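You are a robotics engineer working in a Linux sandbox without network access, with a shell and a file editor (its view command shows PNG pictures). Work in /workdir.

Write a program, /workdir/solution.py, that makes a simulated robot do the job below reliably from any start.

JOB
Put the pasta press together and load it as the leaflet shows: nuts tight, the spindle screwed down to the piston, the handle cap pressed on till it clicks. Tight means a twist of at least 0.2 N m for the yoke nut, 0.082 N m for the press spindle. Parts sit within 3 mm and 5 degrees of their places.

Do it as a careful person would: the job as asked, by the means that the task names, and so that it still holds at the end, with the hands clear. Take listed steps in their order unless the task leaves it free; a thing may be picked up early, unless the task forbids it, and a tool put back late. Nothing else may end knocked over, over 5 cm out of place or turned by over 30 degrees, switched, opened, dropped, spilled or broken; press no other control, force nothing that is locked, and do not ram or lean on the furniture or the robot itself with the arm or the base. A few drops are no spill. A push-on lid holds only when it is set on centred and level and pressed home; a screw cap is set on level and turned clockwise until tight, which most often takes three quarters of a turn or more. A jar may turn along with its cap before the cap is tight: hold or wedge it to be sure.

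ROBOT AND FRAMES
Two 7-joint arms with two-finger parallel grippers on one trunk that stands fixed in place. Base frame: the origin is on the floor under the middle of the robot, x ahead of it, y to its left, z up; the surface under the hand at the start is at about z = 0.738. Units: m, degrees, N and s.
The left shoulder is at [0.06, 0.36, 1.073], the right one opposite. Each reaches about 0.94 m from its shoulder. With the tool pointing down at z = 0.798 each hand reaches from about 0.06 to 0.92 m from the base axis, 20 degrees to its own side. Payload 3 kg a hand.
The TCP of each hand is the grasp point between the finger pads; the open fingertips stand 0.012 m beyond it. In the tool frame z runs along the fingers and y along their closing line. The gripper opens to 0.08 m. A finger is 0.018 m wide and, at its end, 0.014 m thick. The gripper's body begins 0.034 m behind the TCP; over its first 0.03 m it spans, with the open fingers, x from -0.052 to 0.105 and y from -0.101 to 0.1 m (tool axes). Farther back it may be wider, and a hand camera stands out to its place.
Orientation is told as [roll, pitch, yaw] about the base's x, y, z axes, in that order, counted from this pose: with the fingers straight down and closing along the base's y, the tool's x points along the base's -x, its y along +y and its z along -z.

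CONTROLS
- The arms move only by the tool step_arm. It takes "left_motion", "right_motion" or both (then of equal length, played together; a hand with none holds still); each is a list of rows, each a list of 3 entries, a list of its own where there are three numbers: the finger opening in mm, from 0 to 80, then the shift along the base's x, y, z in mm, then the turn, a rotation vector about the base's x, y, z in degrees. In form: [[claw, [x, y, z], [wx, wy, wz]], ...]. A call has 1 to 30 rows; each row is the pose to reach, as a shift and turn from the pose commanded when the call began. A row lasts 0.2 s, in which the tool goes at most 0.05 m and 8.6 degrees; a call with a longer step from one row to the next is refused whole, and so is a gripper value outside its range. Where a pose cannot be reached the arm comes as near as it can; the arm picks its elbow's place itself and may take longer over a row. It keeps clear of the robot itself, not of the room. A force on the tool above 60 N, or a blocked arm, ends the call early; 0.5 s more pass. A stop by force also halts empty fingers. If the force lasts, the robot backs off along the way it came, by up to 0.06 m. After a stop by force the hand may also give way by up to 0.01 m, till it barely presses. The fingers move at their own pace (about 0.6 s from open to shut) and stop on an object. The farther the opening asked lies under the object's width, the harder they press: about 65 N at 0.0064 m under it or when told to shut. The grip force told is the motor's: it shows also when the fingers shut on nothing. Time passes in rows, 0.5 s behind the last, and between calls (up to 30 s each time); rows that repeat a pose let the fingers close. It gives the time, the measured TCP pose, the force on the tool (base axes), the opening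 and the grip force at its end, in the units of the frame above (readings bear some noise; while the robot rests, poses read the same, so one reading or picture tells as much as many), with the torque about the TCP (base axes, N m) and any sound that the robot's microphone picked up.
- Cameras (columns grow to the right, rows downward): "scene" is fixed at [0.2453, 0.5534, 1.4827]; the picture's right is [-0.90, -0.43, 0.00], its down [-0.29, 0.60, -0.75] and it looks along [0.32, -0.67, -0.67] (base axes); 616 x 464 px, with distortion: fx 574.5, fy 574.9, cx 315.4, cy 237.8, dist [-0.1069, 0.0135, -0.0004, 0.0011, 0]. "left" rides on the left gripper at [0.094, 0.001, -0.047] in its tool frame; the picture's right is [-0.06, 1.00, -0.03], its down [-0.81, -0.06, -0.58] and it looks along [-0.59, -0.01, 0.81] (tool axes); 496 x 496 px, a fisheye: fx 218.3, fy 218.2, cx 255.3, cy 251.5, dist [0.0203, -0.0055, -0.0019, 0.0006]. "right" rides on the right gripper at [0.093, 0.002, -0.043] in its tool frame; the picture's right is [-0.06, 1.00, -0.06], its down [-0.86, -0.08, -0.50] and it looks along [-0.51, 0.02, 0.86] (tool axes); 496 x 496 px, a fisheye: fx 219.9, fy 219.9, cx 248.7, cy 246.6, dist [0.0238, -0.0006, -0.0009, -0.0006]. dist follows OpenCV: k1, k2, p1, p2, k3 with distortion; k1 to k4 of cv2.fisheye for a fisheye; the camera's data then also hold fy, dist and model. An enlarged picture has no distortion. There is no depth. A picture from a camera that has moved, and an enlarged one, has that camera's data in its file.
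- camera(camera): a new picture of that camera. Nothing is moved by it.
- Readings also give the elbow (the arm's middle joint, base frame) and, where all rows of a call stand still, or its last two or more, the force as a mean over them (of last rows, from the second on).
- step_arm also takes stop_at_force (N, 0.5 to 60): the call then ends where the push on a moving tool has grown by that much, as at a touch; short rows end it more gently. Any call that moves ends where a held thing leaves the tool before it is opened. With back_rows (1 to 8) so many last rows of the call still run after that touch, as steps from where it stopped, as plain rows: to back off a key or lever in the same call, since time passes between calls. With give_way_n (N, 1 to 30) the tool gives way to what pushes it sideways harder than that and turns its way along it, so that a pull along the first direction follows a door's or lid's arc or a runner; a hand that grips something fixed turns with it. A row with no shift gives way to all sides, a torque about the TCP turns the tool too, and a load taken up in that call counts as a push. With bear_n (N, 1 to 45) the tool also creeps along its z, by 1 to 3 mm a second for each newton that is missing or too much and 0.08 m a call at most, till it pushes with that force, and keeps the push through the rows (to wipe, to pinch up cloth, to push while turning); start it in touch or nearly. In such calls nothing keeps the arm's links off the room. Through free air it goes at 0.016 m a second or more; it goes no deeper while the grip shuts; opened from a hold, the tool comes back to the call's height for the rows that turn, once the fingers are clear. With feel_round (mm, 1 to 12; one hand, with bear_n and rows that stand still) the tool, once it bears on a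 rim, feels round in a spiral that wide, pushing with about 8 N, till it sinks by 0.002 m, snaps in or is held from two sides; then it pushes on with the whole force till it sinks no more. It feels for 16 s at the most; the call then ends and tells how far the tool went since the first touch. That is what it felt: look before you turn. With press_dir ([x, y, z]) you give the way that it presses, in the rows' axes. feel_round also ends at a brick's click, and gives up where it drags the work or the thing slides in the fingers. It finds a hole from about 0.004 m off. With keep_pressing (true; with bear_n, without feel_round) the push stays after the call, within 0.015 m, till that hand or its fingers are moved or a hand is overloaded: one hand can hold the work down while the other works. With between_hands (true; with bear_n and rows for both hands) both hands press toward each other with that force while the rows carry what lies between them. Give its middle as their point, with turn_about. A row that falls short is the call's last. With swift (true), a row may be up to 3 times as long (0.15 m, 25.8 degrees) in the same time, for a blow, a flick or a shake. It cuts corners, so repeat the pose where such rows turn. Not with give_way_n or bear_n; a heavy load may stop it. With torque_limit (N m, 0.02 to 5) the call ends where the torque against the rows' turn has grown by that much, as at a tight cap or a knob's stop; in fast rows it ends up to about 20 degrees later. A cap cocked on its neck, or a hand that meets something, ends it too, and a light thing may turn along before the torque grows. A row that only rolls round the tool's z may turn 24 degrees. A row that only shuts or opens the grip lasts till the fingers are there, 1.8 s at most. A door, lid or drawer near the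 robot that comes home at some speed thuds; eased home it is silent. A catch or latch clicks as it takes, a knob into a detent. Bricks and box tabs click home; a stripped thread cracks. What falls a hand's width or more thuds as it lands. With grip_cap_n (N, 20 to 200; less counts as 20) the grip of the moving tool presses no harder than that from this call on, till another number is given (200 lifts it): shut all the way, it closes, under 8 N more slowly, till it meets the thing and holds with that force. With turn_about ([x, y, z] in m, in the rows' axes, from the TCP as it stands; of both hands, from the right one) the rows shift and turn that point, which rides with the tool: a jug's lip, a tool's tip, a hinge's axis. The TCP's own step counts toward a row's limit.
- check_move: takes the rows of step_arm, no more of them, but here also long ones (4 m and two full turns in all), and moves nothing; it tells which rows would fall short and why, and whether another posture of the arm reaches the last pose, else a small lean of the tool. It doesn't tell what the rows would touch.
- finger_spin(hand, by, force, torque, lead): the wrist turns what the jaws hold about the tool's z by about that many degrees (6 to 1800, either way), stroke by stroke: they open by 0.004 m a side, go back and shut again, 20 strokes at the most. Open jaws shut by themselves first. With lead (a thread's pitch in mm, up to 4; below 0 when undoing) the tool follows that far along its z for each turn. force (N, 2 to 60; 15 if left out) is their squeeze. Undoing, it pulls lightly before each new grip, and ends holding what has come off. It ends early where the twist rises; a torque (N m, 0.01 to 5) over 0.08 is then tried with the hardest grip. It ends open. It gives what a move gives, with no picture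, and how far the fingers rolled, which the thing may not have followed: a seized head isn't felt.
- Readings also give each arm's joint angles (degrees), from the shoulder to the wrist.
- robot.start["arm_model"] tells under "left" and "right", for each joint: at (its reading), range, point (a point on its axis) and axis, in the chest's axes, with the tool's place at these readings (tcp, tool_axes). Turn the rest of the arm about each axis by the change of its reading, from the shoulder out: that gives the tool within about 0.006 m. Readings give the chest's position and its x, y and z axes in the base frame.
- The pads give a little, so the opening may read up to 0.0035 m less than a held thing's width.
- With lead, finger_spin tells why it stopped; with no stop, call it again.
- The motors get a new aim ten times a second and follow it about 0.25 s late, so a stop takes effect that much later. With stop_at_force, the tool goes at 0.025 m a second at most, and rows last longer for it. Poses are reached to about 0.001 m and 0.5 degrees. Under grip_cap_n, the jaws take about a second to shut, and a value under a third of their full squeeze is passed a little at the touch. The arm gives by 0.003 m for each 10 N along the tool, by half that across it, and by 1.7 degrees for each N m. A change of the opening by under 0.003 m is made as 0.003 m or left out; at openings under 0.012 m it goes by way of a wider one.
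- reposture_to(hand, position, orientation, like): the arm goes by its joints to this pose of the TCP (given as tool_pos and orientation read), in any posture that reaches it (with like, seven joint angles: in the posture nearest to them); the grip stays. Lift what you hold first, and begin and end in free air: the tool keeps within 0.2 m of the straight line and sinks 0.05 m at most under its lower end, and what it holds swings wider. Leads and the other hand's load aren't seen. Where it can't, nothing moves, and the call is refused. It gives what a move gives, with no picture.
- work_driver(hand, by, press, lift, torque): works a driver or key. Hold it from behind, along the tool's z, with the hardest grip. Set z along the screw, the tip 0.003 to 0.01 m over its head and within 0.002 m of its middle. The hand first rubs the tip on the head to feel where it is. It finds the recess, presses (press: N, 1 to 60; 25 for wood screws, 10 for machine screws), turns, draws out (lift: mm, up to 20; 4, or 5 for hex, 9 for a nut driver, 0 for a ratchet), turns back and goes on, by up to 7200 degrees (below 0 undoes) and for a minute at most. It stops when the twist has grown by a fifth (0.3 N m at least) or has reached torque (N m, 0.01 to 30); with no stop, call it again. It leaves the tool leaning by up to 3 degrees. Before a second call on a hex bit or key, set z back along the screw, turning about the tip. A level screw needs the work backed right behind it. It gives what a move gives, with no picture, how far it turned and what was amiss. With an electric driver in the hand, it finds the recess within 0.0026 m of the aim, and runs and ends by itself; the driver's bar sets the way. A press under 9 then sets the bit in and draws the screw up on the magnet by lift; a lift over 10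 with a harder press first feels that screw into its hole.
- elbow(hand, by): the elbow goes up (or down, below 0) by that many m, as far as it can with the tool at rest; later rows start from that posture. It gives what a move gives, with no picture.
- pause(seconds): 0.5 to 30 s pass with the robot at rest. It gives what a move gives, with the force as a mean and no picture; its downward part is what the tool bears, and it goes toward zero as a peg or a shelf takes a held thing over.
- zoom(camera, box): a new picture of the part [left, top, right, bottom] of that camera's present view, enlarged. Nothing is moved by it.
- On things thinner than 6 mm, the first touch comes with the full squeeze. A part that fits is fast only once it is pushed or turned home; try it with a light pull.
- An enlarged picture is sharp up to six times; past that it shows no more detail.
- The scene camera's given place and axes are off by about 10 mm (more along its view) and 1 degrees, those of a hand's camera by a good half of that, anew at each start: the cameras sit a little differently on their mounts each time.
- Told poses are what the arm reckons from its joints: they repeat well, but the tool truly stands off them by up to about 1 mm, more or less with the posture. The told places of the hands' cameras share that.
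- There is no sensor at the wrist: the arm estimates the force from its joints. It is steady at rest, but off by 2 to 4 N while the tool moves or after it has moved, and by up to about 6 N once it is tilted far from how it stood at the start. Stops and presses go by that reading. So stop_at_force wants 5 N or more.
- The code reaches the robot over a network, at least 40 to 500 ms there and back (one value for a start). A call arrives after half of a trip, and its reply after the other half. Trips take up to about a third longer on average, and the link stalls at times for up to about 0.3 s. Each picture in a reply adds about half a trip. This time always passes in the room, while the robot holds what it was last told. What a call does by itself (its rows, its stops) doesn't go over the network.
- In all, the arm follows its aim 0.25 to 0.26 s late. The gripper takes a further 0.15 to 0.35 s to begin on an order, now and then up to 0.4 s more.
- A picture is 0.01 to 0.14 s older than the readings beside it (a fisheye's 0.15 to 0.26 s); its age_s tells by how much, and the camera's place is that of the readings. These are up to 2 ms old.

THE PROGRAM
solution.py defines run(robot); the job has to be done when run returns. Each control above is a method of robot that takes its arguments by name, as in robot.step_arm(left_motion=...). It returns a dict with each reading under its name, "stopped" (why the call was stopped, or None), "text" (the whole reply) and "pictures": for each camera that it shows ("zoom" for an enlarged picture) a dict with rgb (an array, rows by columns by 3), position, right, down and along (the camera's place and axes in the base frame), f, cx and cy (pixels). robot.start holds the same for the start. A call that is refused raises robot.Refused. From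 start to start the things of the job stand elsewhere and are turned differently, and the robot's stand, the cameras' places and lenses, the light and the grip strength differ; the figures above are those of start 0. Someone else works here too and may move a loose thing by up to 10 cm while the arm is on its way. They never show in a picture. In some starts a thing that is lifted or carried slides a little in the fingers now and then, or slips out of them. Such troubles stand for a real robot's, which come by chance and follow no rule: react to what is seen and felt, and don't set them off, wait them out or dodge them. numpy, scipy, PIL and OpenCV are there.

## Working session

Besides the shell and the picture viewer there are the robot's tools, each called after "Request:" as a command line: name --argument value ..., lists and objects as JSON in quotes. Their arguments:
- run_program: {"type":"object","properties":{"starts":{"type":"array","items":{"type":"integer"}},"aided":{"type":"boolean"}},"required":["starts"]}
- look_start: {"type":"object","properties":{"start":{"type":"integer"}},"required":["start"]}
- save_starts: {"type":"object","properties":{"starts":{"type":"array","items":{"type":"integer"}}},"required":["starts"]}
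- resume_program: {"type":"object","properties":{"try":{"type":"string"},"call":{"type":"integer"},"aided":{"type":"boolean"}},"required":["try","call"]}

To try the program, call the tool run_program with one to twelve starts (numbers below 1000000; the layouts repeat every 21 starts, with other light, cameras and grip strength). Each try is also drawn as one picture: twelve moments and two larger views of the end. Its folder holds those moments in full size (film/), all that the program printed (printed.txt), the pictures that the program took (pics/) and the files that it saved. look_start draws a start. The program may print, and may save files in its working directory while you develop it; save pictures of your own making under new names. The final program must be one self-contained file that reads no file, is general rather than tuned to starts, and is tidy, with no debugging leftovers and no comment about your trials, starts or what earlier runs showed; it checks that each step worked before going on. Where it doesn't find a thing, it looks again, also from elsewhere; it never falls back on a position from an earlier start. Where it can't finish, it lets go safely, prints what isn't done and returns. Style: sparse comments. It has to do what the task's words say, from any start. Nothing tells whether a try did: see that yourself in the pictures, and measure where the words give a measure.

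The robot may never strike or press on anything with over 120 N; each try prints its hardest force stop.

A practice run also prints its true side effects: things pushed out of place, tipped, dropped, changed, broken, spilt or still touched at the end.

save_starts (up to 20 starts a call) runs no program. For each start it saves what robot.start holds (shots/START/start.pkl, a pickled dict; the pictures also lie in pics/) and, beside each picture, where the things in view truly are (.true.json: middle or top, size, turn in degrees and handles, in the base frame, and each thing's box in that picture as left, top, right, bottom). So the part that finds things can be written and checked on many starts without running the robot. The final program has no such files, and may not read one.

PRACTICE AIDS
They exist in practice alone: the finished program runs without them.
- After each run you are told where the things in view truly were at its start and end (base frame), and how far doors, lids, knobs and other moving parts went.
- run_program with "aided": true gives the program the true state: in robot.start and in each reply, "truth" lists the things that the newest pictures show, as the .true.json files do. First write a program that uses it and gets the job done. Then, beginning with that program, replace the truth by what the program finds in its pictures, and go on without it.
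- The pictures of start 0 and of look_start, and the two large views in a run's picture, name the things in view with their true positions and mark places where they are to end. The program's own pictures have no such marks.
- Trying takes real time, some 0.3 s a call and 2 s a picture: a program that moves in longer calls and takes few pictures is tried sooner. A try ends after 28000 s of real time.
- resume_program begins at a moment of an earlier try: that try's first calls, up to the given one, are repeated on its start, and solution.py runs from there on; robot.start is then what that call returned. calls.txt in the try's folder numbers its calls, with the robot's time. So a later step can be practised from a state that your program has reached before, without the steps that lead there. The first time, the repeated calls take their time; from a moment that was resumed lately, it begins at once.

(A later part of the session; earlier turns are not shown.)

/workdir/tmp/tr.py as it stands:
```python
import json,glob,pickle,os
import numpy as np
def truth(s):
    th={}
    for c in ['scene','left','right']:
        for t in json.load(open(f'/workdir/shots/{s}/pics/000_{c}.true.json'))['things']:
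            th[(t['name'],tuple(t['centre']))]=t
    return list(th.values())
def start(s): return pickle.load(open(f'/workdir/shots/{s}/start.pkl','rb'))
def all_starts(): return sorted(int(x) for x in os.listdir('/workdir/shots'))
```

Request:
run_program --starts '[0]'

```text
start 0: the program ran to its end; ended at 37 s after 26 calls; force stops 0; side effects: none; picture: runs/004_start0/film.png
truly, at the start (base frame, m): bronze die middle [0.435, -0.278, 0.746], turned -30.0 degrees; press barrel middle [0.579, 0.185, 0.786], turned -174.0 degrees; roll of stiff dough middle [0.646, 0.06, 0.772], turned -68.0 degrees; press piston middle [0.572, 0.09, 0.756], turned 117.0 degrees; press pillar middle [0.779, -0.213, 0.813], turned 164.0 degrees; press pillar middle [0.744, -0.232, 0.813], turned -150.0 degrees; press yoke middle [0.559, -0.045, 0.75], turned 168.0 degrees; press handle middle [0.77, 0.089, 0.746], turned -94.0 degrees; yoke nut middle [0.618, -0.354, 0.746], turned -31.0 degrees; yoke nut middle [0.504, -0.141, 0.746], turned 124.0 degrees; press spindle middle [0.667, -0.283, 0.809], turned -27.0 degrees; sauce pot lid middle [0.544, 0.328, 0.752], turned -34.0 degrees
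truly, at the end (base frame, m): bronze die middle [0.435, -0.278, 0.746], turned -30.0 degrees; press barrel middle [0.579, 0.185, 0.786], turned -174.0 degrees; roll of stiff dough middle [0.646, 0.06, 0.772], turned -68.0 degrees; press piston middle [0.572, 0.09, 0.756], turned 117.0 degrees; press pillar middle [0.779, -0.213, 0.813], turned 164.0 degrees; press pillar middle [0.744, -0.232, 0.813], turned -150.0 degrees; press yoke middle [0.559, -0.045, 0.75], turned 168.0 degrees; press handle middle [0.77, 0.089, 0.746], turned -94.0 degrees; yoke nut middle [0.618, -0.354, 0.746], turned -31.0 degrees; yoke nut middle [0.504, -0.141, 0.746], turned 124.0 degrees; press spindle middle [0.667, -0.283, 0.809], turned -27.0 degrees; sauce pot lid middle [0.544, 0.328, 0.752], turned -34.0 degrees; hard cheese cube middle [0.712, 0.35, 0.758], turned -40.0 degrees; hard cheese cube middle [0.748, 0.315, 0.758], turned -50.0 degrees; sauce pot middle [0.621, 0.395, 0.757], turned -148.0 degrees; hard cheese cube middle [0.783, 0.28, 0.758], turned -42.0 degrees
([ 0.5816, -0.0142, -0.8133]), 'f': 218.3, 'cx': 255.3, 'cy': 251.5, 'fy': 218.2, 'dist': array([ 0.0203, -0.0055, -0.0019,  0.0006]), 'model': 'fisheye', 'age_s': 0.204}
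cam 0.5983593463897705 1.20 times; it has an f, cx and cy of its own {'position': array([0.4562, 0.1508, 0.9958]), 'right': array([0.0624, 0.9977, 0.0278]), 'down': array([ 0.8108, -0.0669,  0.5816]), 'along': array([ 0.582 , -0.0137, -0.813 ]), 'f': 260.9, 'cx': 248.8, 'cy': 85.8, 'age_s': 0.225} (496, 496, 3)
cam 0.5538625717163086 4.23 times; it has an f, cx and cy of its own {'position': array([0.4561, 0.1508, 0.9958]), 'right': array([0.0624, 0.9977, 0.028 ]), 'down': array([ 0.8108, -0.067 ,  0.5816]), 'along': array([ 0.5821, -0.0136, -0.813 ]), 'f': 923.1, 'cx': 271.0, 'cy': 847.1, 'age_s': 0.206} (496, 496, 3)
cam 0.5638766288757324 1.18 times; it has an f, cx and cy of its own {'position': array([0.4562, 0.1508, 0.9958]), 'right': array([0.0624, 0.9977, 0.0281]), 'down': array([ 0.8108, -0.0671,  0.5816]), 'along': array([ 0.5821, -0.0135, -0.813 ]), 'f': 258.4, 'cx': 258.9, 'cy': 441.0, 'age_s': 0.221} (496, 496, 3)
0.4150657653808594 {'stopped': None, 'text': 'left hand would fall short: row 2 (row 2: the arm is stretched; short by 0.119 m and 0.0 degrees; no clear posture reaches the last pose from here)', 'left hand would fall short': 'row 2 (row 2: the arm is stretched; short by 0.119 m and 0.0 degrees; no clear posture reaches the last pose from here)', 'pictures': {}}
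0.1920337677001953 {'stopped': None, 'text': 'every row is in reach', 'every row is in reach': '', 'pictures': {}}
0.17548036575317383 {'stopped': None, 'text': 'every row is in reach', 'every row is in reach': '', 'pictures': {}}
2.948629140853882 clock: 36.5
left_tool_pos: [0.5507, 0.1496, 0.9494]
left_orientation: [0.1, 0.1, -0.3]
left_contact_force: [0.0, -0.6, 1.1]
left_mean force: [0.07, -0.57, 1.11]
left_moment: [-0.03, -0.03, -0.16]
left_opening: 0.0799
left_grip_force: 0.0
left_joint angles: [95.7, 25.6, -74.6, 127.4, 32.6, 50.4, 0.1]
left_elbow: [0.1239, 0.1969, 1.3489]
right_tool_pos: [0.525, -0.3831, 1.1544]
right_orientation: [0.0, 0.0, 0.0]
right_contact_force: [0.5, 0.2, -0.4]
right_mean force: [0.33, 0.07, -0.48]
right_moment: [-0.01, -0.08, -0.05]
right_opening: 0.0799
right_grip_force: 0.0
right_joint angles: [-2.3, -17.0, -0.5, 124.6, -0.1, 72.4, -2.8]
right_elbow: [0.0472, -0.36, 1.3989]
chest position: [0.0001, 0.0, 1.0731]
chest axes: [[1.0, 0.0, 0.0], [0.0, 1.0, 0.0], [0.0, 0.0, 1.0]]
```

```bash
cd /workdir && grep -E "^(left \[|zoom|\[')" runs/004_start0/printed.txt | cut -c1-260; ls runs/004_start0/pics | grep png | tr '\n' ' '; python3 -c "
import cv2,glob,numpy as np
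f=sorted(glob.glob('runs/004_start0/pics/*zoom*.png'))
ims=[cv2.imread(x) for x in f]
ims=[cv2.resize(i,(480,360),interpolation=cv2.INTER_AREA) for i in ims[:8]]
cv2.imwrite('tmp/a.png',np.vstack([np.hstack(ims[0:4]),np.hstack(ims[4:8])]))
g=sorted(glob.glob('runs/004_start0/pics/*left*.png'))[-1:]+f[8:10]
cv2.imwrite('tmp/b.png',np.hstack([cv2.imread(x) for x in g]))
"
```

```text
left [0.55, 0.15, 1.0] [0, 0, 0] -> [0.5499, 0.1502, 1.0003] [0.0, -0.1, 0.0] [15.6, 2.3, 7.6, 126.9, -0.4, 50.7, 23.5] [0.6, -0.5, -0.8] rows 5 clock 1.7 real 1.04 [] None
['stopped', 'text', 'clock', 'left_tool_pos', 'left_orientation', 'left_contact_force', 'left_moment', 'left_opening', 'left_grip_force', 'left_joint angles', 'left_elbow', 'right_tool_pos', 'right_orientation', 'right_contact_force', 'right_moment', 'right_op
left [0.55, 0.15, 1.0] [0, 0, 0] -> [0.5499, 0.1501, 1.0004] [0.0, -0.1, 0.0] [15.6, 2.2, 7.6, 126.9, -0.4, 50.8, 23.5] [0.7, -0.4, -1.0] rows 1 clock 3.1 real 0.86 [] None
zoom 0.62 1.73 times; it has an f, cx and cy of its own
left [0.55, 0.15, 1.0] [0, 0, -50] -> [0.5498, 0.1498, 0.9998] [0.0, 0.3, -50.1] [14.5, 2.5, 8.8, 126.6, -0.7, 51.2, -26.3] [-0.1, -0.6, 0.2] rows 7 clock 5.8 real 1.48 [] None
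zoom 0.73 1.73 times; it has an f, cx and cy of its own
left [0.55, 0.15, 1.0] [0, 0, 40] -> [0.5506, 0.1501, 0.9996] [0.1, 0.1, 40.1] [16.1, 2.5, 7.1, 126.7, -0.3, 51.0, 63.5] [-0.2, 0.0, -1.2] rows 12 clock 9.4 real 1.62 [] None
zoom 0.52 1.73 times; it has an f, cx and cy of its own
left [0.55, 0.15, 1.0] [0, 0, 90] -> [0.5501, 0.1499, 0.9997] [-0.1, -0.3, 90.3] [17.1, 2.4, 6.2, 126.8, -0.8, 50.9, 114.1] [-0.2, -0.8, -1.0] rows 7 clock 12.0 real 1.09 [] None
zoom 0.65 1.73 times; it has an f, cx and cy of its own
left [0.55, 0.15, 1.0] [0, 0, 130] -> [0.55, 0.1496, 1.0002] [0.2, 0.0, 129.7] [104.8, 48.1, -92.8, 122.8, 52.2, 70.8, 117.3] [-0.8, -0.1, -0.1] rows 5 clock 16.9 real 2.19 [] None
zoom 0.55 1.73 times; it has an f, cx and cy of its own
left [0.55, 0.15, 1.0] [0, 0, 40] -> [0.55, 0.1498, 1.0001] [-0.1, 0.3, 39.8] [105.4, 28.3, -87.3, 124.9, 34.1, 58.7, 38.8] [-0.8, -0.2, -0.6] rows 12 clock 20.5 real 1.67 [] None
zoom 0.55 1.73 times; it has an f, cx and cy of its own
left [0.55, 0.15, 1.0] [0, -40, 0] -> [0.5496, 0.1503, 1.0003] [-0.5, -40.2, 0.4] [123.1, 23.1, -90.2, 148.7, 35.1, -2.0, 4.7] [-0.4, 0.3, 1.6] rows 8 clock 23.4 real 1.26 [] None
zoom 0.7 1.73 times; it has an f, cx and cy of its own
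left [0.55, 0.15, 1.0] [0, -40, 40] -> [0.5499, 0.1509, 0.9999] [0.0, -40.2, 40.1] [120.0, 60.8, -90.0, 136.4, 38.7, 36.4, 46.9] [0.9, 0.2, 0.7] rows 5 clock 25.6 real 0.93 [] None
zoom 0.54 1.73 times; it has an f, cx and cy of its own
left [0.55, 0.15, 0.95] [0, 0, 0] -> [0.5506, 0.1494, 0.9493] [0.2, 0.2, -0.6] [95.6, 25.6, -74.5, 127.3, 32.6, 50.5, 0.0] [0.8, -0.3, 1.4] rows 8 clock 28.4 real 1.2 [] None
000_left.png 000_right.png 000_scene.png 003_zoom.png 006_zoom.png 008_zoom.png 011_zoom.png 013_zoom.png 016_zoom.png 019_zoom.png 021_zoom.png 024_left.png 025_zoom.png 026_zoom.png 027_zoom.png 
```

View /workdir/tmp/a.png

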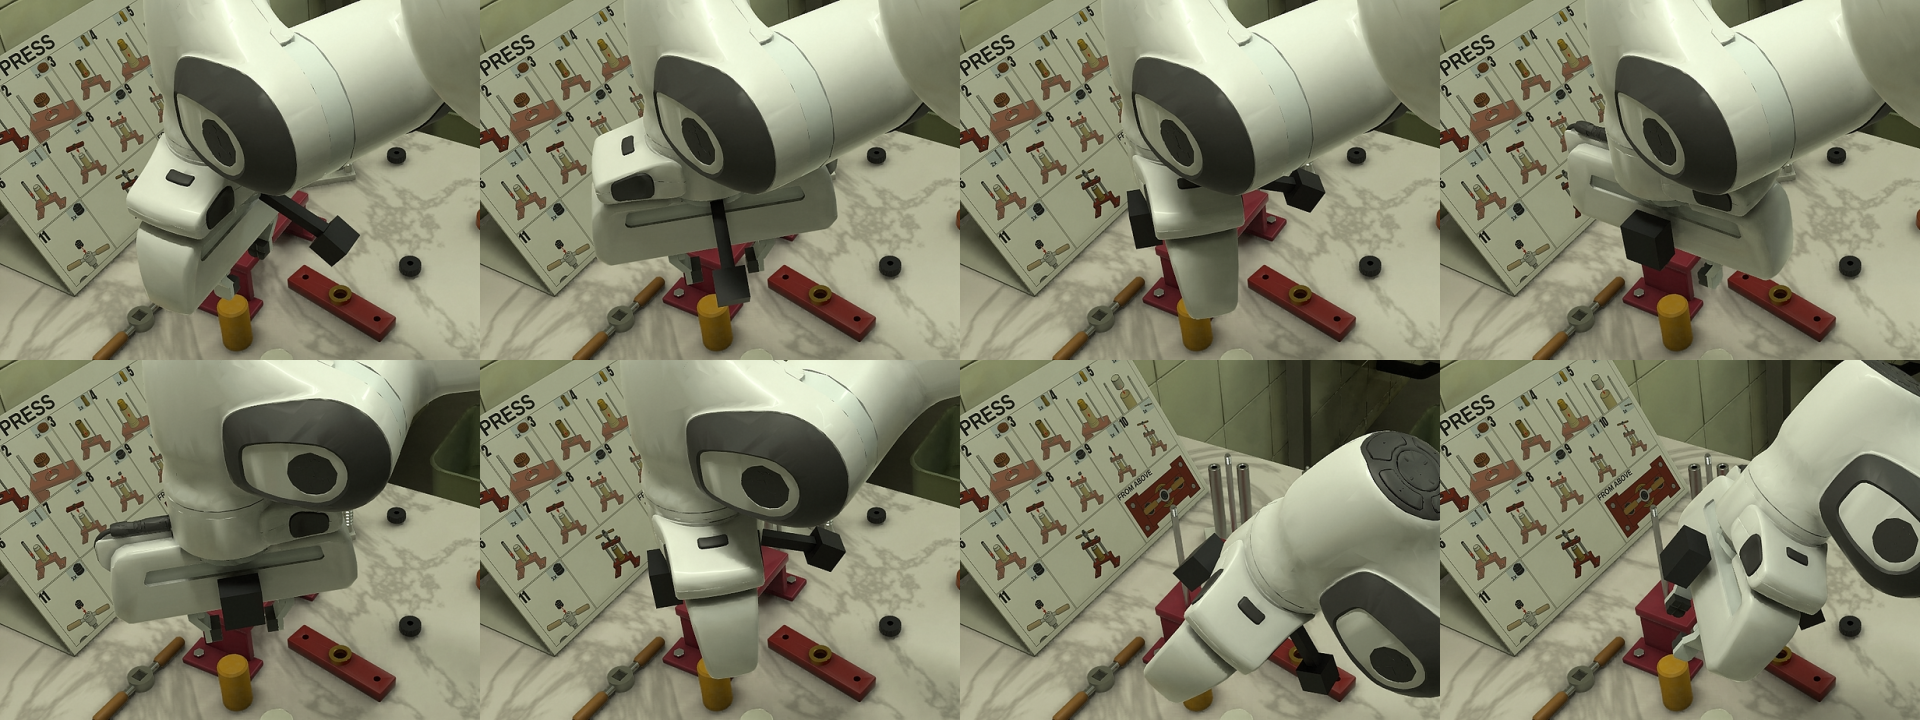

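View /workdir/tmp/b.png

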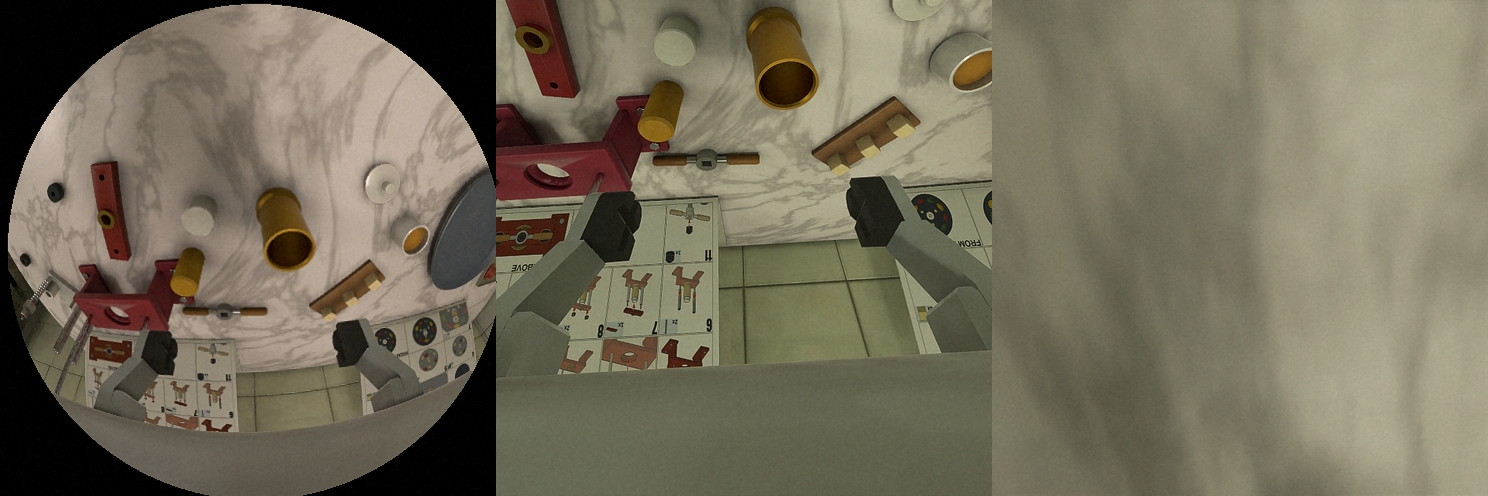

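```bash
cd /workdir
cat > solution.py <<'E'
import json, time, pickle
import numpy as np
from scipy.spatial.transform import Rotation as Rot
R0=np.diag([-1.,1,-1])
def run(robot):
    st=[robot.start]
    def pose(h):
        r=st[0]
        return np.array(r[h+'_tool_pos']), Rot.from_euler('xyz',r[h+'_orientation'],degrees=True).as_matrix()@R0
    def go(h,p,rpy,claw=80,v=40,hold=0,**kw):
        R=Rot.from_euler('xyz',rpy,degrees=True).as_matrix()@R0
        p0,Ra=pose(h)
        d=(np.array(p)-p0)*1000; w=np.degrees(Rot.from_matrix(R@Ra.T).as_rotvec())
        n=max(1,int(np.ceil(max(np.linalg.norm(d)/v,np.linalg.norm(w)/8))))
        rows=[[claw,(d*k/n).tolist(),(w*k/n).tolist()] for k in range(1,n+1)]
        rows+=rows[-1:]*hold
        r=robot.step_arm(**{h+'_motion':rows},**kw); st[0]=r
        print(h,p,rpy,'err',np.round((np.array(r[h+'_tool_pos'])-p)*1000,1),r[h+'_orientation'],r[h+'_joint angles'],r[h+'_contact_force'],r.get(h+'_mean force'),'clock',r['clock'],r['stopped'])
        return r
    log=[]
    def pic(h):
        r=robot.camera(camera=h); log.append((h,pose(h),r['pictures'][h]))
        if len(log)==1: print(r['text'],list(r))
    for h,o,s in (('left','right',1),('right','left',-1)):
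        go(o,[0.35,-s*0.45,1.15],[0,0,0])
        for p,rpy in (([0.55,0.35,1.06],[0,0,0]),([0.72,0.35,1.06],[0,0,0]),([0.55,0.08,1.06],[0,0,70]),([0.55,0.08,1.06],[0,0,0]),([0.55,0.08,1.06],[0,0,-90]),([0.55,0.08,1.06],[0,0,-179]),([0.72,0.1,1.06],[0,0,-179]),([0.72,0.35,1.06],[0,0,-179]),([0.55,0.08,1.06],[25,0,-90]),([0.55,0.08,1.06],[-25,0,-90]),([0.55,0.08,1.06],[0,25,0]),([0.55,0.08,1.06],[0,-20,0])):
            go(h,[p[0],s*p[1],p[2]],[s*rpy[0],rpy[1],s*rpy[2]],hold=2)
            pic(h)
    pickle.dump(log,open('survey.pkl','wb'))
    h='right'
    for k in range(4): go(h,[0.6,-0.1,1.05],[0,0,0],0)
    for k in range(4): go(h,[0.7,0.0,1.05],[0,0,60],0)
    for k in range(6): go(h,[0.7+0.0003*k,0.0,1.05],[0,0,60],0)
    go(h,[0.7015,0.0,1.03],[0,0,60],0,v=3)
    go(h,[0.7015,0.0,1.01],[0,0,60],0,v=3)
E
```

```text
(no output)
```

Request:
run_program --starts '[0,11]'

```text
start 0: the program ran to its end; ended at 106 s after 66 calls; force stops 0; side effects: none; picture: runs/005_start0/film.png
truly, at the start (base frame, m): bronze die middle [0.435, -0.278, 0.746], turned -30.0 degrees; press barrel middle [0.579, 0.185, 0.786], turned -174.0 degrees; roll of stiff dough middle [0.646, 0.06, 0.772], turned -68.0 degrees; press piston middle [0.572, 0.09, 0.756], turned 117.0 degrees; press pillar middle [0.779, -0.213, 0.813], turned 164.0 degrees; press pillar middle [0.744, -0.232, 0.813], turned -150.0 degrees; press yoke middle [0.559, -0.045, 0.75], turned 168.0 degrees; press handle middle [0.77, 0.089, 0.746], turned -94.0 degrees; yoke nut middle [0.618, -0.354, 0.746], turned -31.0 degrees; yoke nut middle [0.504, -0.141, 0.746], turned 124.0 degrees; press spindle middle [0.667, -0.283, 0.809], turned -27.0 degrees; sauce pot lid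 middle [0.544, 0.328, 0.752], turned -34.0 degrees
truly, at the end (base frame, m): bronze die middle [0.435, -0.278, 0.746], turned -30.0 degrees; press barrel middle [0.579, 0.185, 0.786], turned -174.0 degrees; roll of stiff dough middle [0.646, 0.06, 0.772], turned -68.0 degrees; press piston middle [0.572, 0.09, 0.756], turned 117.0 degrees; press pillar middle [0.779, -0.213, 0.813], turned 164.0 degrees; press pillar middle [0.744, -0.232, 0.813], turned -150.0 degrees; press yoke middle [0.559, -0.045, 0.75], turned 168.0 degrees; press handle middle [0.77, 0.089, 0.746], turned -94.0 degrees; yoke nut middle [0.618, -0.354, 0.746], turned -31.0 degrees; yoke nut middle [0.504, -0.141, 0.746], turned 124.0 degrees; press spindle middle [0.667, -0.283, 0.809], turned -27.0 degrees; handle cap middle [0.752, -0.066, 0.747], turned 151.0 degrees; pasta press leaflet middle [0.964, -0.114, 0.867], turned -91.0 degrees; peg board middle [0.735, -0.251, 0.758], turned -140.0 degrees; hard cheese cube middle [0.783, 0.28, 0.758], turned -42.0 degrees; hard cheese cube middle [0.748, 0.315, 0.758], turned -50.0 degrees
1 -0.3] [0.1, 0.0, 0.1] [15.8, 9.9, 10.4, 109.3, -1.9, 61.0, 26.9] [-1.3, 0.7, -1.0] None clock 87.4 None
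right [0.6, -0.1, 1.05] [0, 0, 0] err [ 0.8 -0.3 -0.2] [0.1, 0.0, 0.1] [15.8, 10.0, 10.4, 109.0, -1.9, 61.1, 26.9] [-1.4, 1.1, -1.1] None clock 88.4 None
right [0.6, -0.1, 1.05] [0, 0, 0] err [0.  0.7 0.7] [0.1, 0.0, 0.1] [15.8, 10.0, 10.5, 109.0, -1.9, 61.2, 27.0] [-0.9, 0.5, -1.2] None clock 89.3 None
right [0.6, -0.1, 1.05] [0, 0, 0] err [ 0.2 -0.4 -0.5] [-0.3, -0.2, -0.4] [16.0, 10.0, 10.3, 109.1, -2.4, 61.1, 27.8] [-0.6, 1.0, -0.5] None clock 90.3 None
right [0.7, 0.0, 1.05] [0, 0, 60] err [-0.5 -0.6 -0.5] [0.2, 0.4, 60.2] [17.9, 37.9, 17.3, 68.1, -10.9, 76.1, -25.8] [0.4, 1.1, -1.6] None clock 92.7 None
right [0.7, 0.0, 1.05] [0, 0, 60] err [0.1 0.8 0.9] [-0.2, -0.1, 59.9] [17.9, 37.5, 17.3, 68.6, -10.9, 75.3, -25.4] [-0.2, 0.7, -0.8] None clock 93.7 None
right [0.7, 0.0, 1.05] [0, 0, 60] err [ 0.5 -0.2  0. ] [-0.1, -0.1, 59.9] [17.8, 37.5, 17.3, 68.7, -10.9, 75.1, -25.5] [-0.6, 1.5, -0.7] None clock 94.7 None
right [0.7, 0.0, 1.05] [0, 0, 60] err [-0.6 -0.7 -0.2] [-0.1, -0.1, 59.9] [17.7, 37.2, 17.3, 69.2, -10.8, 75.0, -25.5] [0.0, 1.5, -0.7] None clock 95.7 None
right [0.7, 0.0, 1.05] [0, 0, 60] err [ 0.   1.  -0.1] [0.6, 0.0, 60.0] [17.8, 38.0, 17.4, 67.9, -10.4, 76.0, -25.7] [0.1, 1.8, -1.2] None clock 96.6 None
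right [0.7002999999999999, 0.0, 1.05] [0, 0, 60] err [ 0.3 -0.2  0.3] [-0.2, -0.1, 59.9] [17.8, 37.5, 17.3, 68.7, -10.9, 75.2, -25.5] [-0.7, 2.1, -2.3] None clock 97.6 None
right [0.7006, 0.0, 1.05] [0, 0, 60] err [-0.4 -0.2 -0.9] [0.1, 0.3, 60.4] [17.9, 37.9, 17.3, 68.0, -10.9, 75.9, -26.0] [-0.1, 2.6, -2.3] None clock 98.6 None
right [0.7009, 0.0, 1.05] [0, 0, 60] err [ 0.3 -0.1  0.7] [-0.2, -0.2, 59.8] [17.8, 37.6, 17.2, 68.5, -10.9, 75.1, -25.4] [-0.1, 1.8, -1.7] None clock 99.6 None
right [0.7011999999999999, 0.0, 1.05] [0, 0, 60] err [ 0.1 -0.1 -0.4] [0.1, 0.2, 60.3] [17.9, 38.1, 17.3, 67.8, -10.9, 75.9, -25.9] [0.0, 0.7, -0.3] None clock 100.5 None
right [0.7014999999999999, 0.0, 1.05] [0, 0, 60] err [-0.2  0.2  0.3] [-0.2, -0.2, 59.8] [17.9, 37.6, 17.2, 68.4, -10.9, 75.2, -25.4] [0.0, 0.1, -1.0] None clock 101.5 None
right [0.7015, 0.0, 1.03] [0, 0, 60] err [0.3 0.4 0.2] [0.1, 0.2, 59.8] [17.8, 38.5, 17.0, 69.8, -11.0, 73.4, -25.2] [0.7, 0.8, 0.8] None clock 103.7 None
right [0.7015, 0.0, 1.01] [0, 0, 60] err [ 0.3 -0.2  0.4] [-0.2, -0.1, 60.3] [17.5, 38.7, 17.0, 72.5, -11.3, 70.1, -25.5] [0.3, 0.0, 1.1] None clock 105.9 None

start 11: the program ran to its end; ended at 123 s after 66 calls; force stops 0; side effects: none; picture: runs/005_start11/film.png
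truly, at the start (base frame, m): bronze die middle [0.786, 0.241, 0.742], turned -76.0 degrees; press barrel middle [0.802, 0.521, 0.782], turned 15.0 degrees; roll of stiff dough middle [0.621, 0.425, 0.768], turned -125.0 degrees; press piston middle [0.726, 0.442, 0.752], turned -28.0 degrees; press pillar middle [0.827, 0.115, 0.809], turned 138.0 degrees; press pillar middle [0.784, 0.071, 0.809], turned -33.0 degrees; press yoke middle [0.598, 0.15, 0.746], turned -84.0 degrees; press handle middle [0.48, 0.446, 0.742], turned 152.0 degrees; yoke nut middle [0.628, 0.272, 0.742], turned 58.0 degrees; yoke nut middle [0.565, 0.316, 0.742], turned 90.0 degrees; press spindle middle [0.749, 0.032, 0.805], turned 103.0 degrees; handle cap middle [0.473, 0.118, 0.743], turned 64.0 degrees
truly, at the end (base frame, m): bronze die middle [0.786, 0.241, 0.742], turned -76.0 degrees; press barrel middle [0.802, 0.521, 0.782], turned 15.0 degrees; roll of stiff dough middle [0.621, 0.425, 0.768], turned -125.0 degrees; press piston middle [0.726, 0.442, 0.752], turned -28.0 degrees; press pillar middle [0.827, 0.115, 0.809], turned 138.0 degrees; press pillar middle [0.784, 0.071, 0.809], turned -33.0 degrees; press yoke middle [0.598, 0.15, 0.746], turned -84.0 degrees; press handle middle [0.48, 0.446, 0.742], turned 152.0 degrees; yoke nut middle [0.628, 0.272, 0.742], turned 58.0 degrees; yoke nut middle [0.565, 0.316, 0.742], turned 90.0 degrees; press spindle middle [0.749, 0.032, 0.805], turned 103.0 degrees; handle cap middle [0.473, 0.118, 0.743], turned 64.0 degrees; peg board middle [0.8, 0.083, 0.754], turned -120.0 degrees
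 [0.2 0.5 0.4] [0.1, 0.1, 0.2] [36.6, 10.1, -11.6, 108.9, 2.5, 61.2, 23.8] [0.6, 0.0, -0.3] None clock 100.8 None
right [0.6, -0.1, 1.05] [0, 0, 0] err [ 0.4  0.2 -1. ] [0.1, -0.1, 0.1] [36.6, 10.1, -11.6, 109.2, 2.3, 60.8, 24.0] [0.6, -0.3, -1.0] None clock 102.0 None
right [0.6, -0.1, 1.05] [0, 0, 0] err [-0.9 -0.3  0.2] [0.1, -0.1, 0.1] [36.7, 9.8, -11.6, 109.3, 2.2, 60.9, 24.1] [-0.6, -0.6, -0.9] None clock 103.2 None
right [0.6, -0.1, 1.05] [0, 0, 0] err [0.4 0.1 0.3] [0.1, -0.1, -0.4] [36.7, 10.0, -11.6, 109.1, 2.3, 61.0, 24.5] [-1.0, -1.0, -1.3] None clock 104.4 None
right [0.7, 0.0, 1.05] [0, 0, 60] err [-0.4 -1.1  0.2] [0.0, 0.1, 60.4] [32.8, 36.4, -5.1, 68.9, 3.0, 74.9, -32.5] [-0.7, -0.4, -0.3] None clock 107.1 None
right [0.7, 0.0, 1.05] [0, 0, 60] err [ 0.6  0.9 -0.5] [0.0, 0.1, 59.7] [32.9, 37.0, -5.2, 68.1, 3.1, 75.1, -31.7] [-0.6, -0.1, -1.6] None clock 108.3 None
right [0.7, 0.0, 1.05] [0, 0, 60] err [ 0.   0.4 -0.5] [-0.2, -0.1, 60.0] [32.9, 36.3, -5.1, 69.2, 3.0, 74.3, -32.1] [0.4, 0.2, -1.2] None clock 109.5 None
right [0.7, 0.0, 1.05] [0, 0, 60] err [0.1 0.4 0.5] [-0.2, -0.1, 60.0] [32.9, 36.4, -5.1, 69.0, 3.0, 74.5, -32.0] [0.6, -0.6, -1.1] None clock 110.7 None
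right [0.7, 0.0, 1.05] [0, 0, 60] err [-0.3 -0.4 -0.1] [0.1, 0.3, 60.0] [32.8, 36.7, -5.1, 68.5, 3.1, 75.2, -32.1] [0.5, -0.2, -1.8] None clock 112.0 None
right [0.7002999999999999, 0.0, 1.05] [0, 0, 60] err [ 0.2 -0.2 -0.6] [0.2, -0.4, 60.0] [32.6, 36.4, -4.9, 69.1, 3.4, 74.4, -32.3] [-0.4, 0.1, -1.6] None clock 113.3 None
right [0.7006, 0.0, 1.05] [0, 0, 60] err [ 0.1 -0.   0.8] [0.1, 0.2, 60.0] [32.7, 36.9, -5.1, 68.0, 3.1, 75.5, -32.1] [0.5, -0.4, -0.4] None clock 114.4 None
right [0.7009, 0.0, 1.05] [0, 0, 60] err [-0.5  0.1 -0.5] [-0.2, -0.1, 60.0] [32.8, 36.4, -5.1, 69.0, 3.0, 74.5, -32.0] [0.1, -0.1, -0.3] None clock 115.6 None
right [0.7011999999999999, 0.0, 1.05] [0, 0, 60] err [0.1 0.1 0.5] [0.0, 0.2, 60.0] [32.7, 37.0, -5.0, 67.9, 3.1, 75.5, -32.1] [0.7, -0.1, -0.8] None clock 116.9 None
right [0.7014999999999999, 0.0, 1.05] [0, 0, 60] err [-0.2 -0.1 -0.2] [0.1, 0.2, 60.0] [32.7, 37.0, -5.0, 68.0, 3.1, 75.4, -32.1] [0.9, 0.4, -0.9] None clock 118.1 None
right [0.7015, 0.0, 1.03] [0, 0, 60] err [ 0.  -0.2 -0.1] [-0.2, -0.1, 60.0] [32.7, 37.0, -4.9, 70.9, 3.0, 71.9, -32.1] [0.5, -0.8, -0.9] None clock 120.5 None
right [0.7015, 0.0, 1.01] [0, 0, 60] err [ 0.4 -0.4  0.2] [0.2, -0.4, 60.0] [32.4, 37.7, -4.6, 72.8, 3.4, 69.4, -32.4] [0.3, 0.5, 0.5] None clock 123.0 None
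```

```bash
cd /workdir && head -30 runs/005_start0/printed.txt | cut -c1-200; ls runs/005_start0; python3 -c "
import cv2,pickle,numpy as np
L=pickle.load(open('runs/005_start0/survey.pkl','rb'))
ims=[l[2]['rgb'][...,::-1] for l in L]
cv2.imwrite('tmp/a.png',np.vstack([np.hstack([ims[i] for i in (3,4,6)]),np.hstack([ims[i] for i in (13,18,19)])]))
"
```

```text
right [0.35, -0.45, 1.15] [0, 0, 0] err [ 1.4 -0.1  0.2] [0.0, 0.0, 0.0] [-7.7, -47.6, -7.2, 147.9, -5.4, 79.5, -11.6] [-0.4, -0.7, 0.1] None clock 2.4 None
left [0.55, 0.35, 1.06] [0, 0, 0] err [-0.5  0.4  0. ] [0.0, -0.1, 0.0] [5.1, -9.2, -3.9, 130.8, -0.7, 58.3, 1.7] [-0.3, -0.5, 0.7] [-0.38, -0.61, 0.23] clock 4.8 None
taken ['stopped', 'text', 'taken', 'pictures']
left [0.72, 0.35, 1.06] [0, 0, 0] err [ 0.4 -0.2  0. ] [0.0, 0.0, 0.0] [4.2, 20.3, -3.9, 92.8, 1.5, 67.0, -0.1] [-0.7, 0.2, -0.5] [-0.99, 0.02, -0.16] clock 7.5 None
left [0.55, 0.08, 1.06] [0, 0, 70] err [-0.2  0.   0.5] [0.0, 0.1, 70.0] [25.7, 3.4, 4.1, 116.0, -0.1, 60.7, 99.8] [-0.2, -1.0, -0.4] [-0.31, -0.73, -0.51] clock 10.9 None
left [0.55, 0.08, 1.06] [0, 0, 0] err [ 0.  -0.2 -0.2] [-0.1, 0.2, -0.1] [23.5, 3.5, 6.3, 115.9, -0.2, 60.8, 29.8] [-1.0, -1.1, -0.4] [-0.88, -1.04, -0.32] clock 14.3 None
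left [0.55, 0.08, 1.06] [0, 0, -90] err [ 0.1 -0.2  0.1] [0.1, -0.1, -89.8] [20.7, 3.4, 9.2, 116.1, -0.6, 60.4, -59.7] [-1.2, 0.4, -0.2] [-1.01, 0.31, -0.14] clock 18.3 None
left [0.55, 0.08, 1.06] [0, 0, -179] err [-0.1  0.2 -0.1] [0.1, 0.0, -179.1] [18.0, 3.5, 11.9, 116.1, -0.7, 60.5, -148.9] [0.0, -1.3, 0.0] [0.09, -1.11, 0.11] clock 22.3 None
left [0.72, 0.1, 1.06] [0, 0, -179] err [ 0.2  0.5 -0.3] [-0.2, 0.0, -179.1] [16.9, 30.3, 6.1, 77.4, -3.5, 72.4, -155.8] [0.5, 0.2, -1.4] [0.39, -0.11, -0.69] clock 24.9 None
left [0.72, 0.35, 1.06] [0, 0, -179] err [0.1 0.2 0. ] [0.0, 0.0, -179.1] [-0.8, 20.2, 2.0, 92.8, -0.8, 67.0, -177.8] [0.0, -1.1, -0.7] [0.43, -1.12, -0.73] clock 27.8 None
left [0.55, 0.08, 1.06] [25, 0, -90] err [-0.4 -0.9  0.6] [25.2, -0.2, -90.0] [13.9, -4.9, 17.2, 132.9, -21.6, 31.8, -42.1] [0.6, 0.7, 0.1] [0.56, 0.48, 0.24] clock 31.8 None
left [0.55, 0.08, 1.06] [-25, 0, -90] err [0.3 0.7 0.1] [-25.1, -0.1, -90.1] [12.5, 18.0, 15.2, 94.7, 6.9, 90.2, -63.5] [0.4, 0.3, -0.2] [0.11, -0.24, -0.09] clock 34.8 None
left [0.55, 0.08, 1.06] [0, 25, 0] err [-0.2 -0.4 -0.5] [0.1, 25.4, 0.5] [20.4, 17.9, 6.2, 94.3, 9.3, 90.8, 25.4] [-0.2, -0.5, -1.8] [-0.29, -0.36, -1.71] clock 38.7 None
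left [0.55, 0.08, 1.06] [0, -20, 0] err [-0.7  0.5  0. ] [0.1, -20.4, -0.1] [23.8, -3.7, 7.6, 130.2, -16.8, 37.3, 43.3] [0.2, 0.7, 0.6] [0.33, 0.54, 0.27] clock 41.5 None
left [0.35, 0.45, 1.15] [0, 0, 0] err [ 0.2 -0.4 -1. ] [-0.1, 0.0, 0.0] [11.7, -51.5, -21.2, 147.7, -16.6, 82.2, 0.4] [1.0, -1.3, -0.1] None clock 44.9 None
right [0.55, -0.35, 1.06] [0, 0, 0] err [-0.3 -0.1 -0.5] [0.0, 0.0, 0.0] [-0.6, -9.0, 1.7, 130.7, 0.3, 58.4, 0.9] [-0.5, 1.5, -2.4] [-0.05, 1.21, -1.62] clock 47.6 None
right [0.72, -0.35, 1.06] [0, 0, 0] err [-0.6 -0.6  0.5] [0.0, 0.0, 0.0] [-0.6, 20.1, 1.6, 93.0, -0.6, 67.0, 1.2] [-0.1, 1.8, -1.5] [-0.31, 1.71, -1.62] clock 50.9 None
right [0.55, -0.08, 1.06] [0, 0, -70] err [-0.2  0.4  0.4] [0.2, 0.0, -69.8] [20.6, 3.4, 9.4, 116.1, -0.7, 60.4, 100.0] [-0.9, 1.1, -1.1] [-0.69, 1.42, -1.53] clock 54.3 None
right [0.55, -0.08, 1.06] [0, 0, 0] err [0.1 0.1 0.4] [-0.2, 0.1, -0.3] [18.7, 3.6, 11.3, 115.7, -1.0, 60.9, 30.7] [-0.7, 0.9, 0.1] [-0.58, 1.06, 0.15] clock 57.7 None
right [0.55, -0.08, 1.06] [0, 0, 90] err [ 0.2  0.  -0.3] [0.2, -0.1, 90.1] [16.1, 3.7, 13.9, 115.8, -0.8, 60.7, -59.8] [-0.1, 0.0, -0.8] [-0.24, -0.01, -0.66] clock 61.7 None
right [0.55, -0.08, 1.06] [0, 0, 179] err [0.2 0.  0. ] [-0.2, 0.1, 179.1] [13.5, 3.5, 16.4, 116.1, -0.9, 60.4, -148.7] [-0.5, 1.7, -0.9] [-0.65, 1.55, -0.94] clock 65.7 None
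right [0.72, -0.1, 1.06] [0, 0, 179] err [ 0.  -0.1 -0.3] [-0.2, 0.0, 179.0] [11.7, 30.7, 13.1, 77.6, -6.8, 72.4, -154.0] [-0.9, 0.7, -0.9] [-0.86, 0.81, -0.44] clock 68.3 None
right [0.72, -0.35, 1.06] [0, 0, 179] err [-0.5 -0.1 -0.1] [0.3, -0.1, 179.2] [-6.5, 20.3, 8.8, 92.9, -3.6, 67.2, -176.1] [-0.1, 1.2, -0.6] [-0.13, 0.86, -0.76] clock 71.2 None
right [0.55, -0.08, 1.06] [-25, 0, 90] err [ 0.3 -0.2  0.1] [-25.2, -0.2, 89.6] [7.4, -5.1, 23.7, 132.9, -20.8, 31.7, -42.4] [0.8, 2.3, -0.4] [0.45, 2.34, -0.68] clock 75.2 None
right [0.55, -0.08, 1.06] [25, 0, 90] err [-0.3  0.6 -0.2] [25.2, 0.0, 90.1] [7.3, 18.7, 21.5, 94.6, 5.1, 90.2, -62.1] [-0.3, -0.8, -2.4] [-0.38, -0.96, -2.2] clock 78.2 None
right [0.55, -0.08, 1.06] [0, 25, 0] err [-0.1 -0.9  0. ] [-0.1, 25.0, 0.2] [15.7, 17.8, 11.7, 94.6, 7.6, 90.4, 25.9] [-0.3, 0.4, -1.3] [-0.31, 0.36, -1.4] clock 82.3 None
right [0.55, -0.08, 1.06] [0, -20, 0] err [0.3 0.5 0.4] [0.0, -20.0, -0.1] [18.5, -3.6, 12.9, 129.8, -15.7, 37.6, 42.8] [0.1, 2.9, 0.7] [0.07, 2.84, 0.66] clock 85.1 None
right [0.6, -0.1, 1.05] [0, 0, 0] err [-0.6  0.1 -0.3] [0.1, 0.0, 0.1] [15.8, 9.9, 10.4, 109.3, -1.9, 61.0, 26.9] [-1.3, 0.7, -1.0] None clock 87.4 None
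right [0.6, -0.1, 1.05] [0, 0, 0] err [ 0.8 -0.3 -0.2] [0.1, 0.0, 0.1] [15.8, 10.0, 10.4, 109.0, -1.9, 61.1, 26.9] [-1.4, 1.1, -1.1] None clock 88.4 None
right [0.6, -0.1, 1.05] [0, 0, 0] err [0.  0.7 0.7] [0.1, 0.0, 0.1] [15.8, 10.0, 10.5, 109.0, -1.9, 61.2, 27.0] [-0.9, 0.5, -1.2] None clock 89.3 None
calls.txt
film
film.png
pics
printed.txt
solution.py
survey.pkl
```

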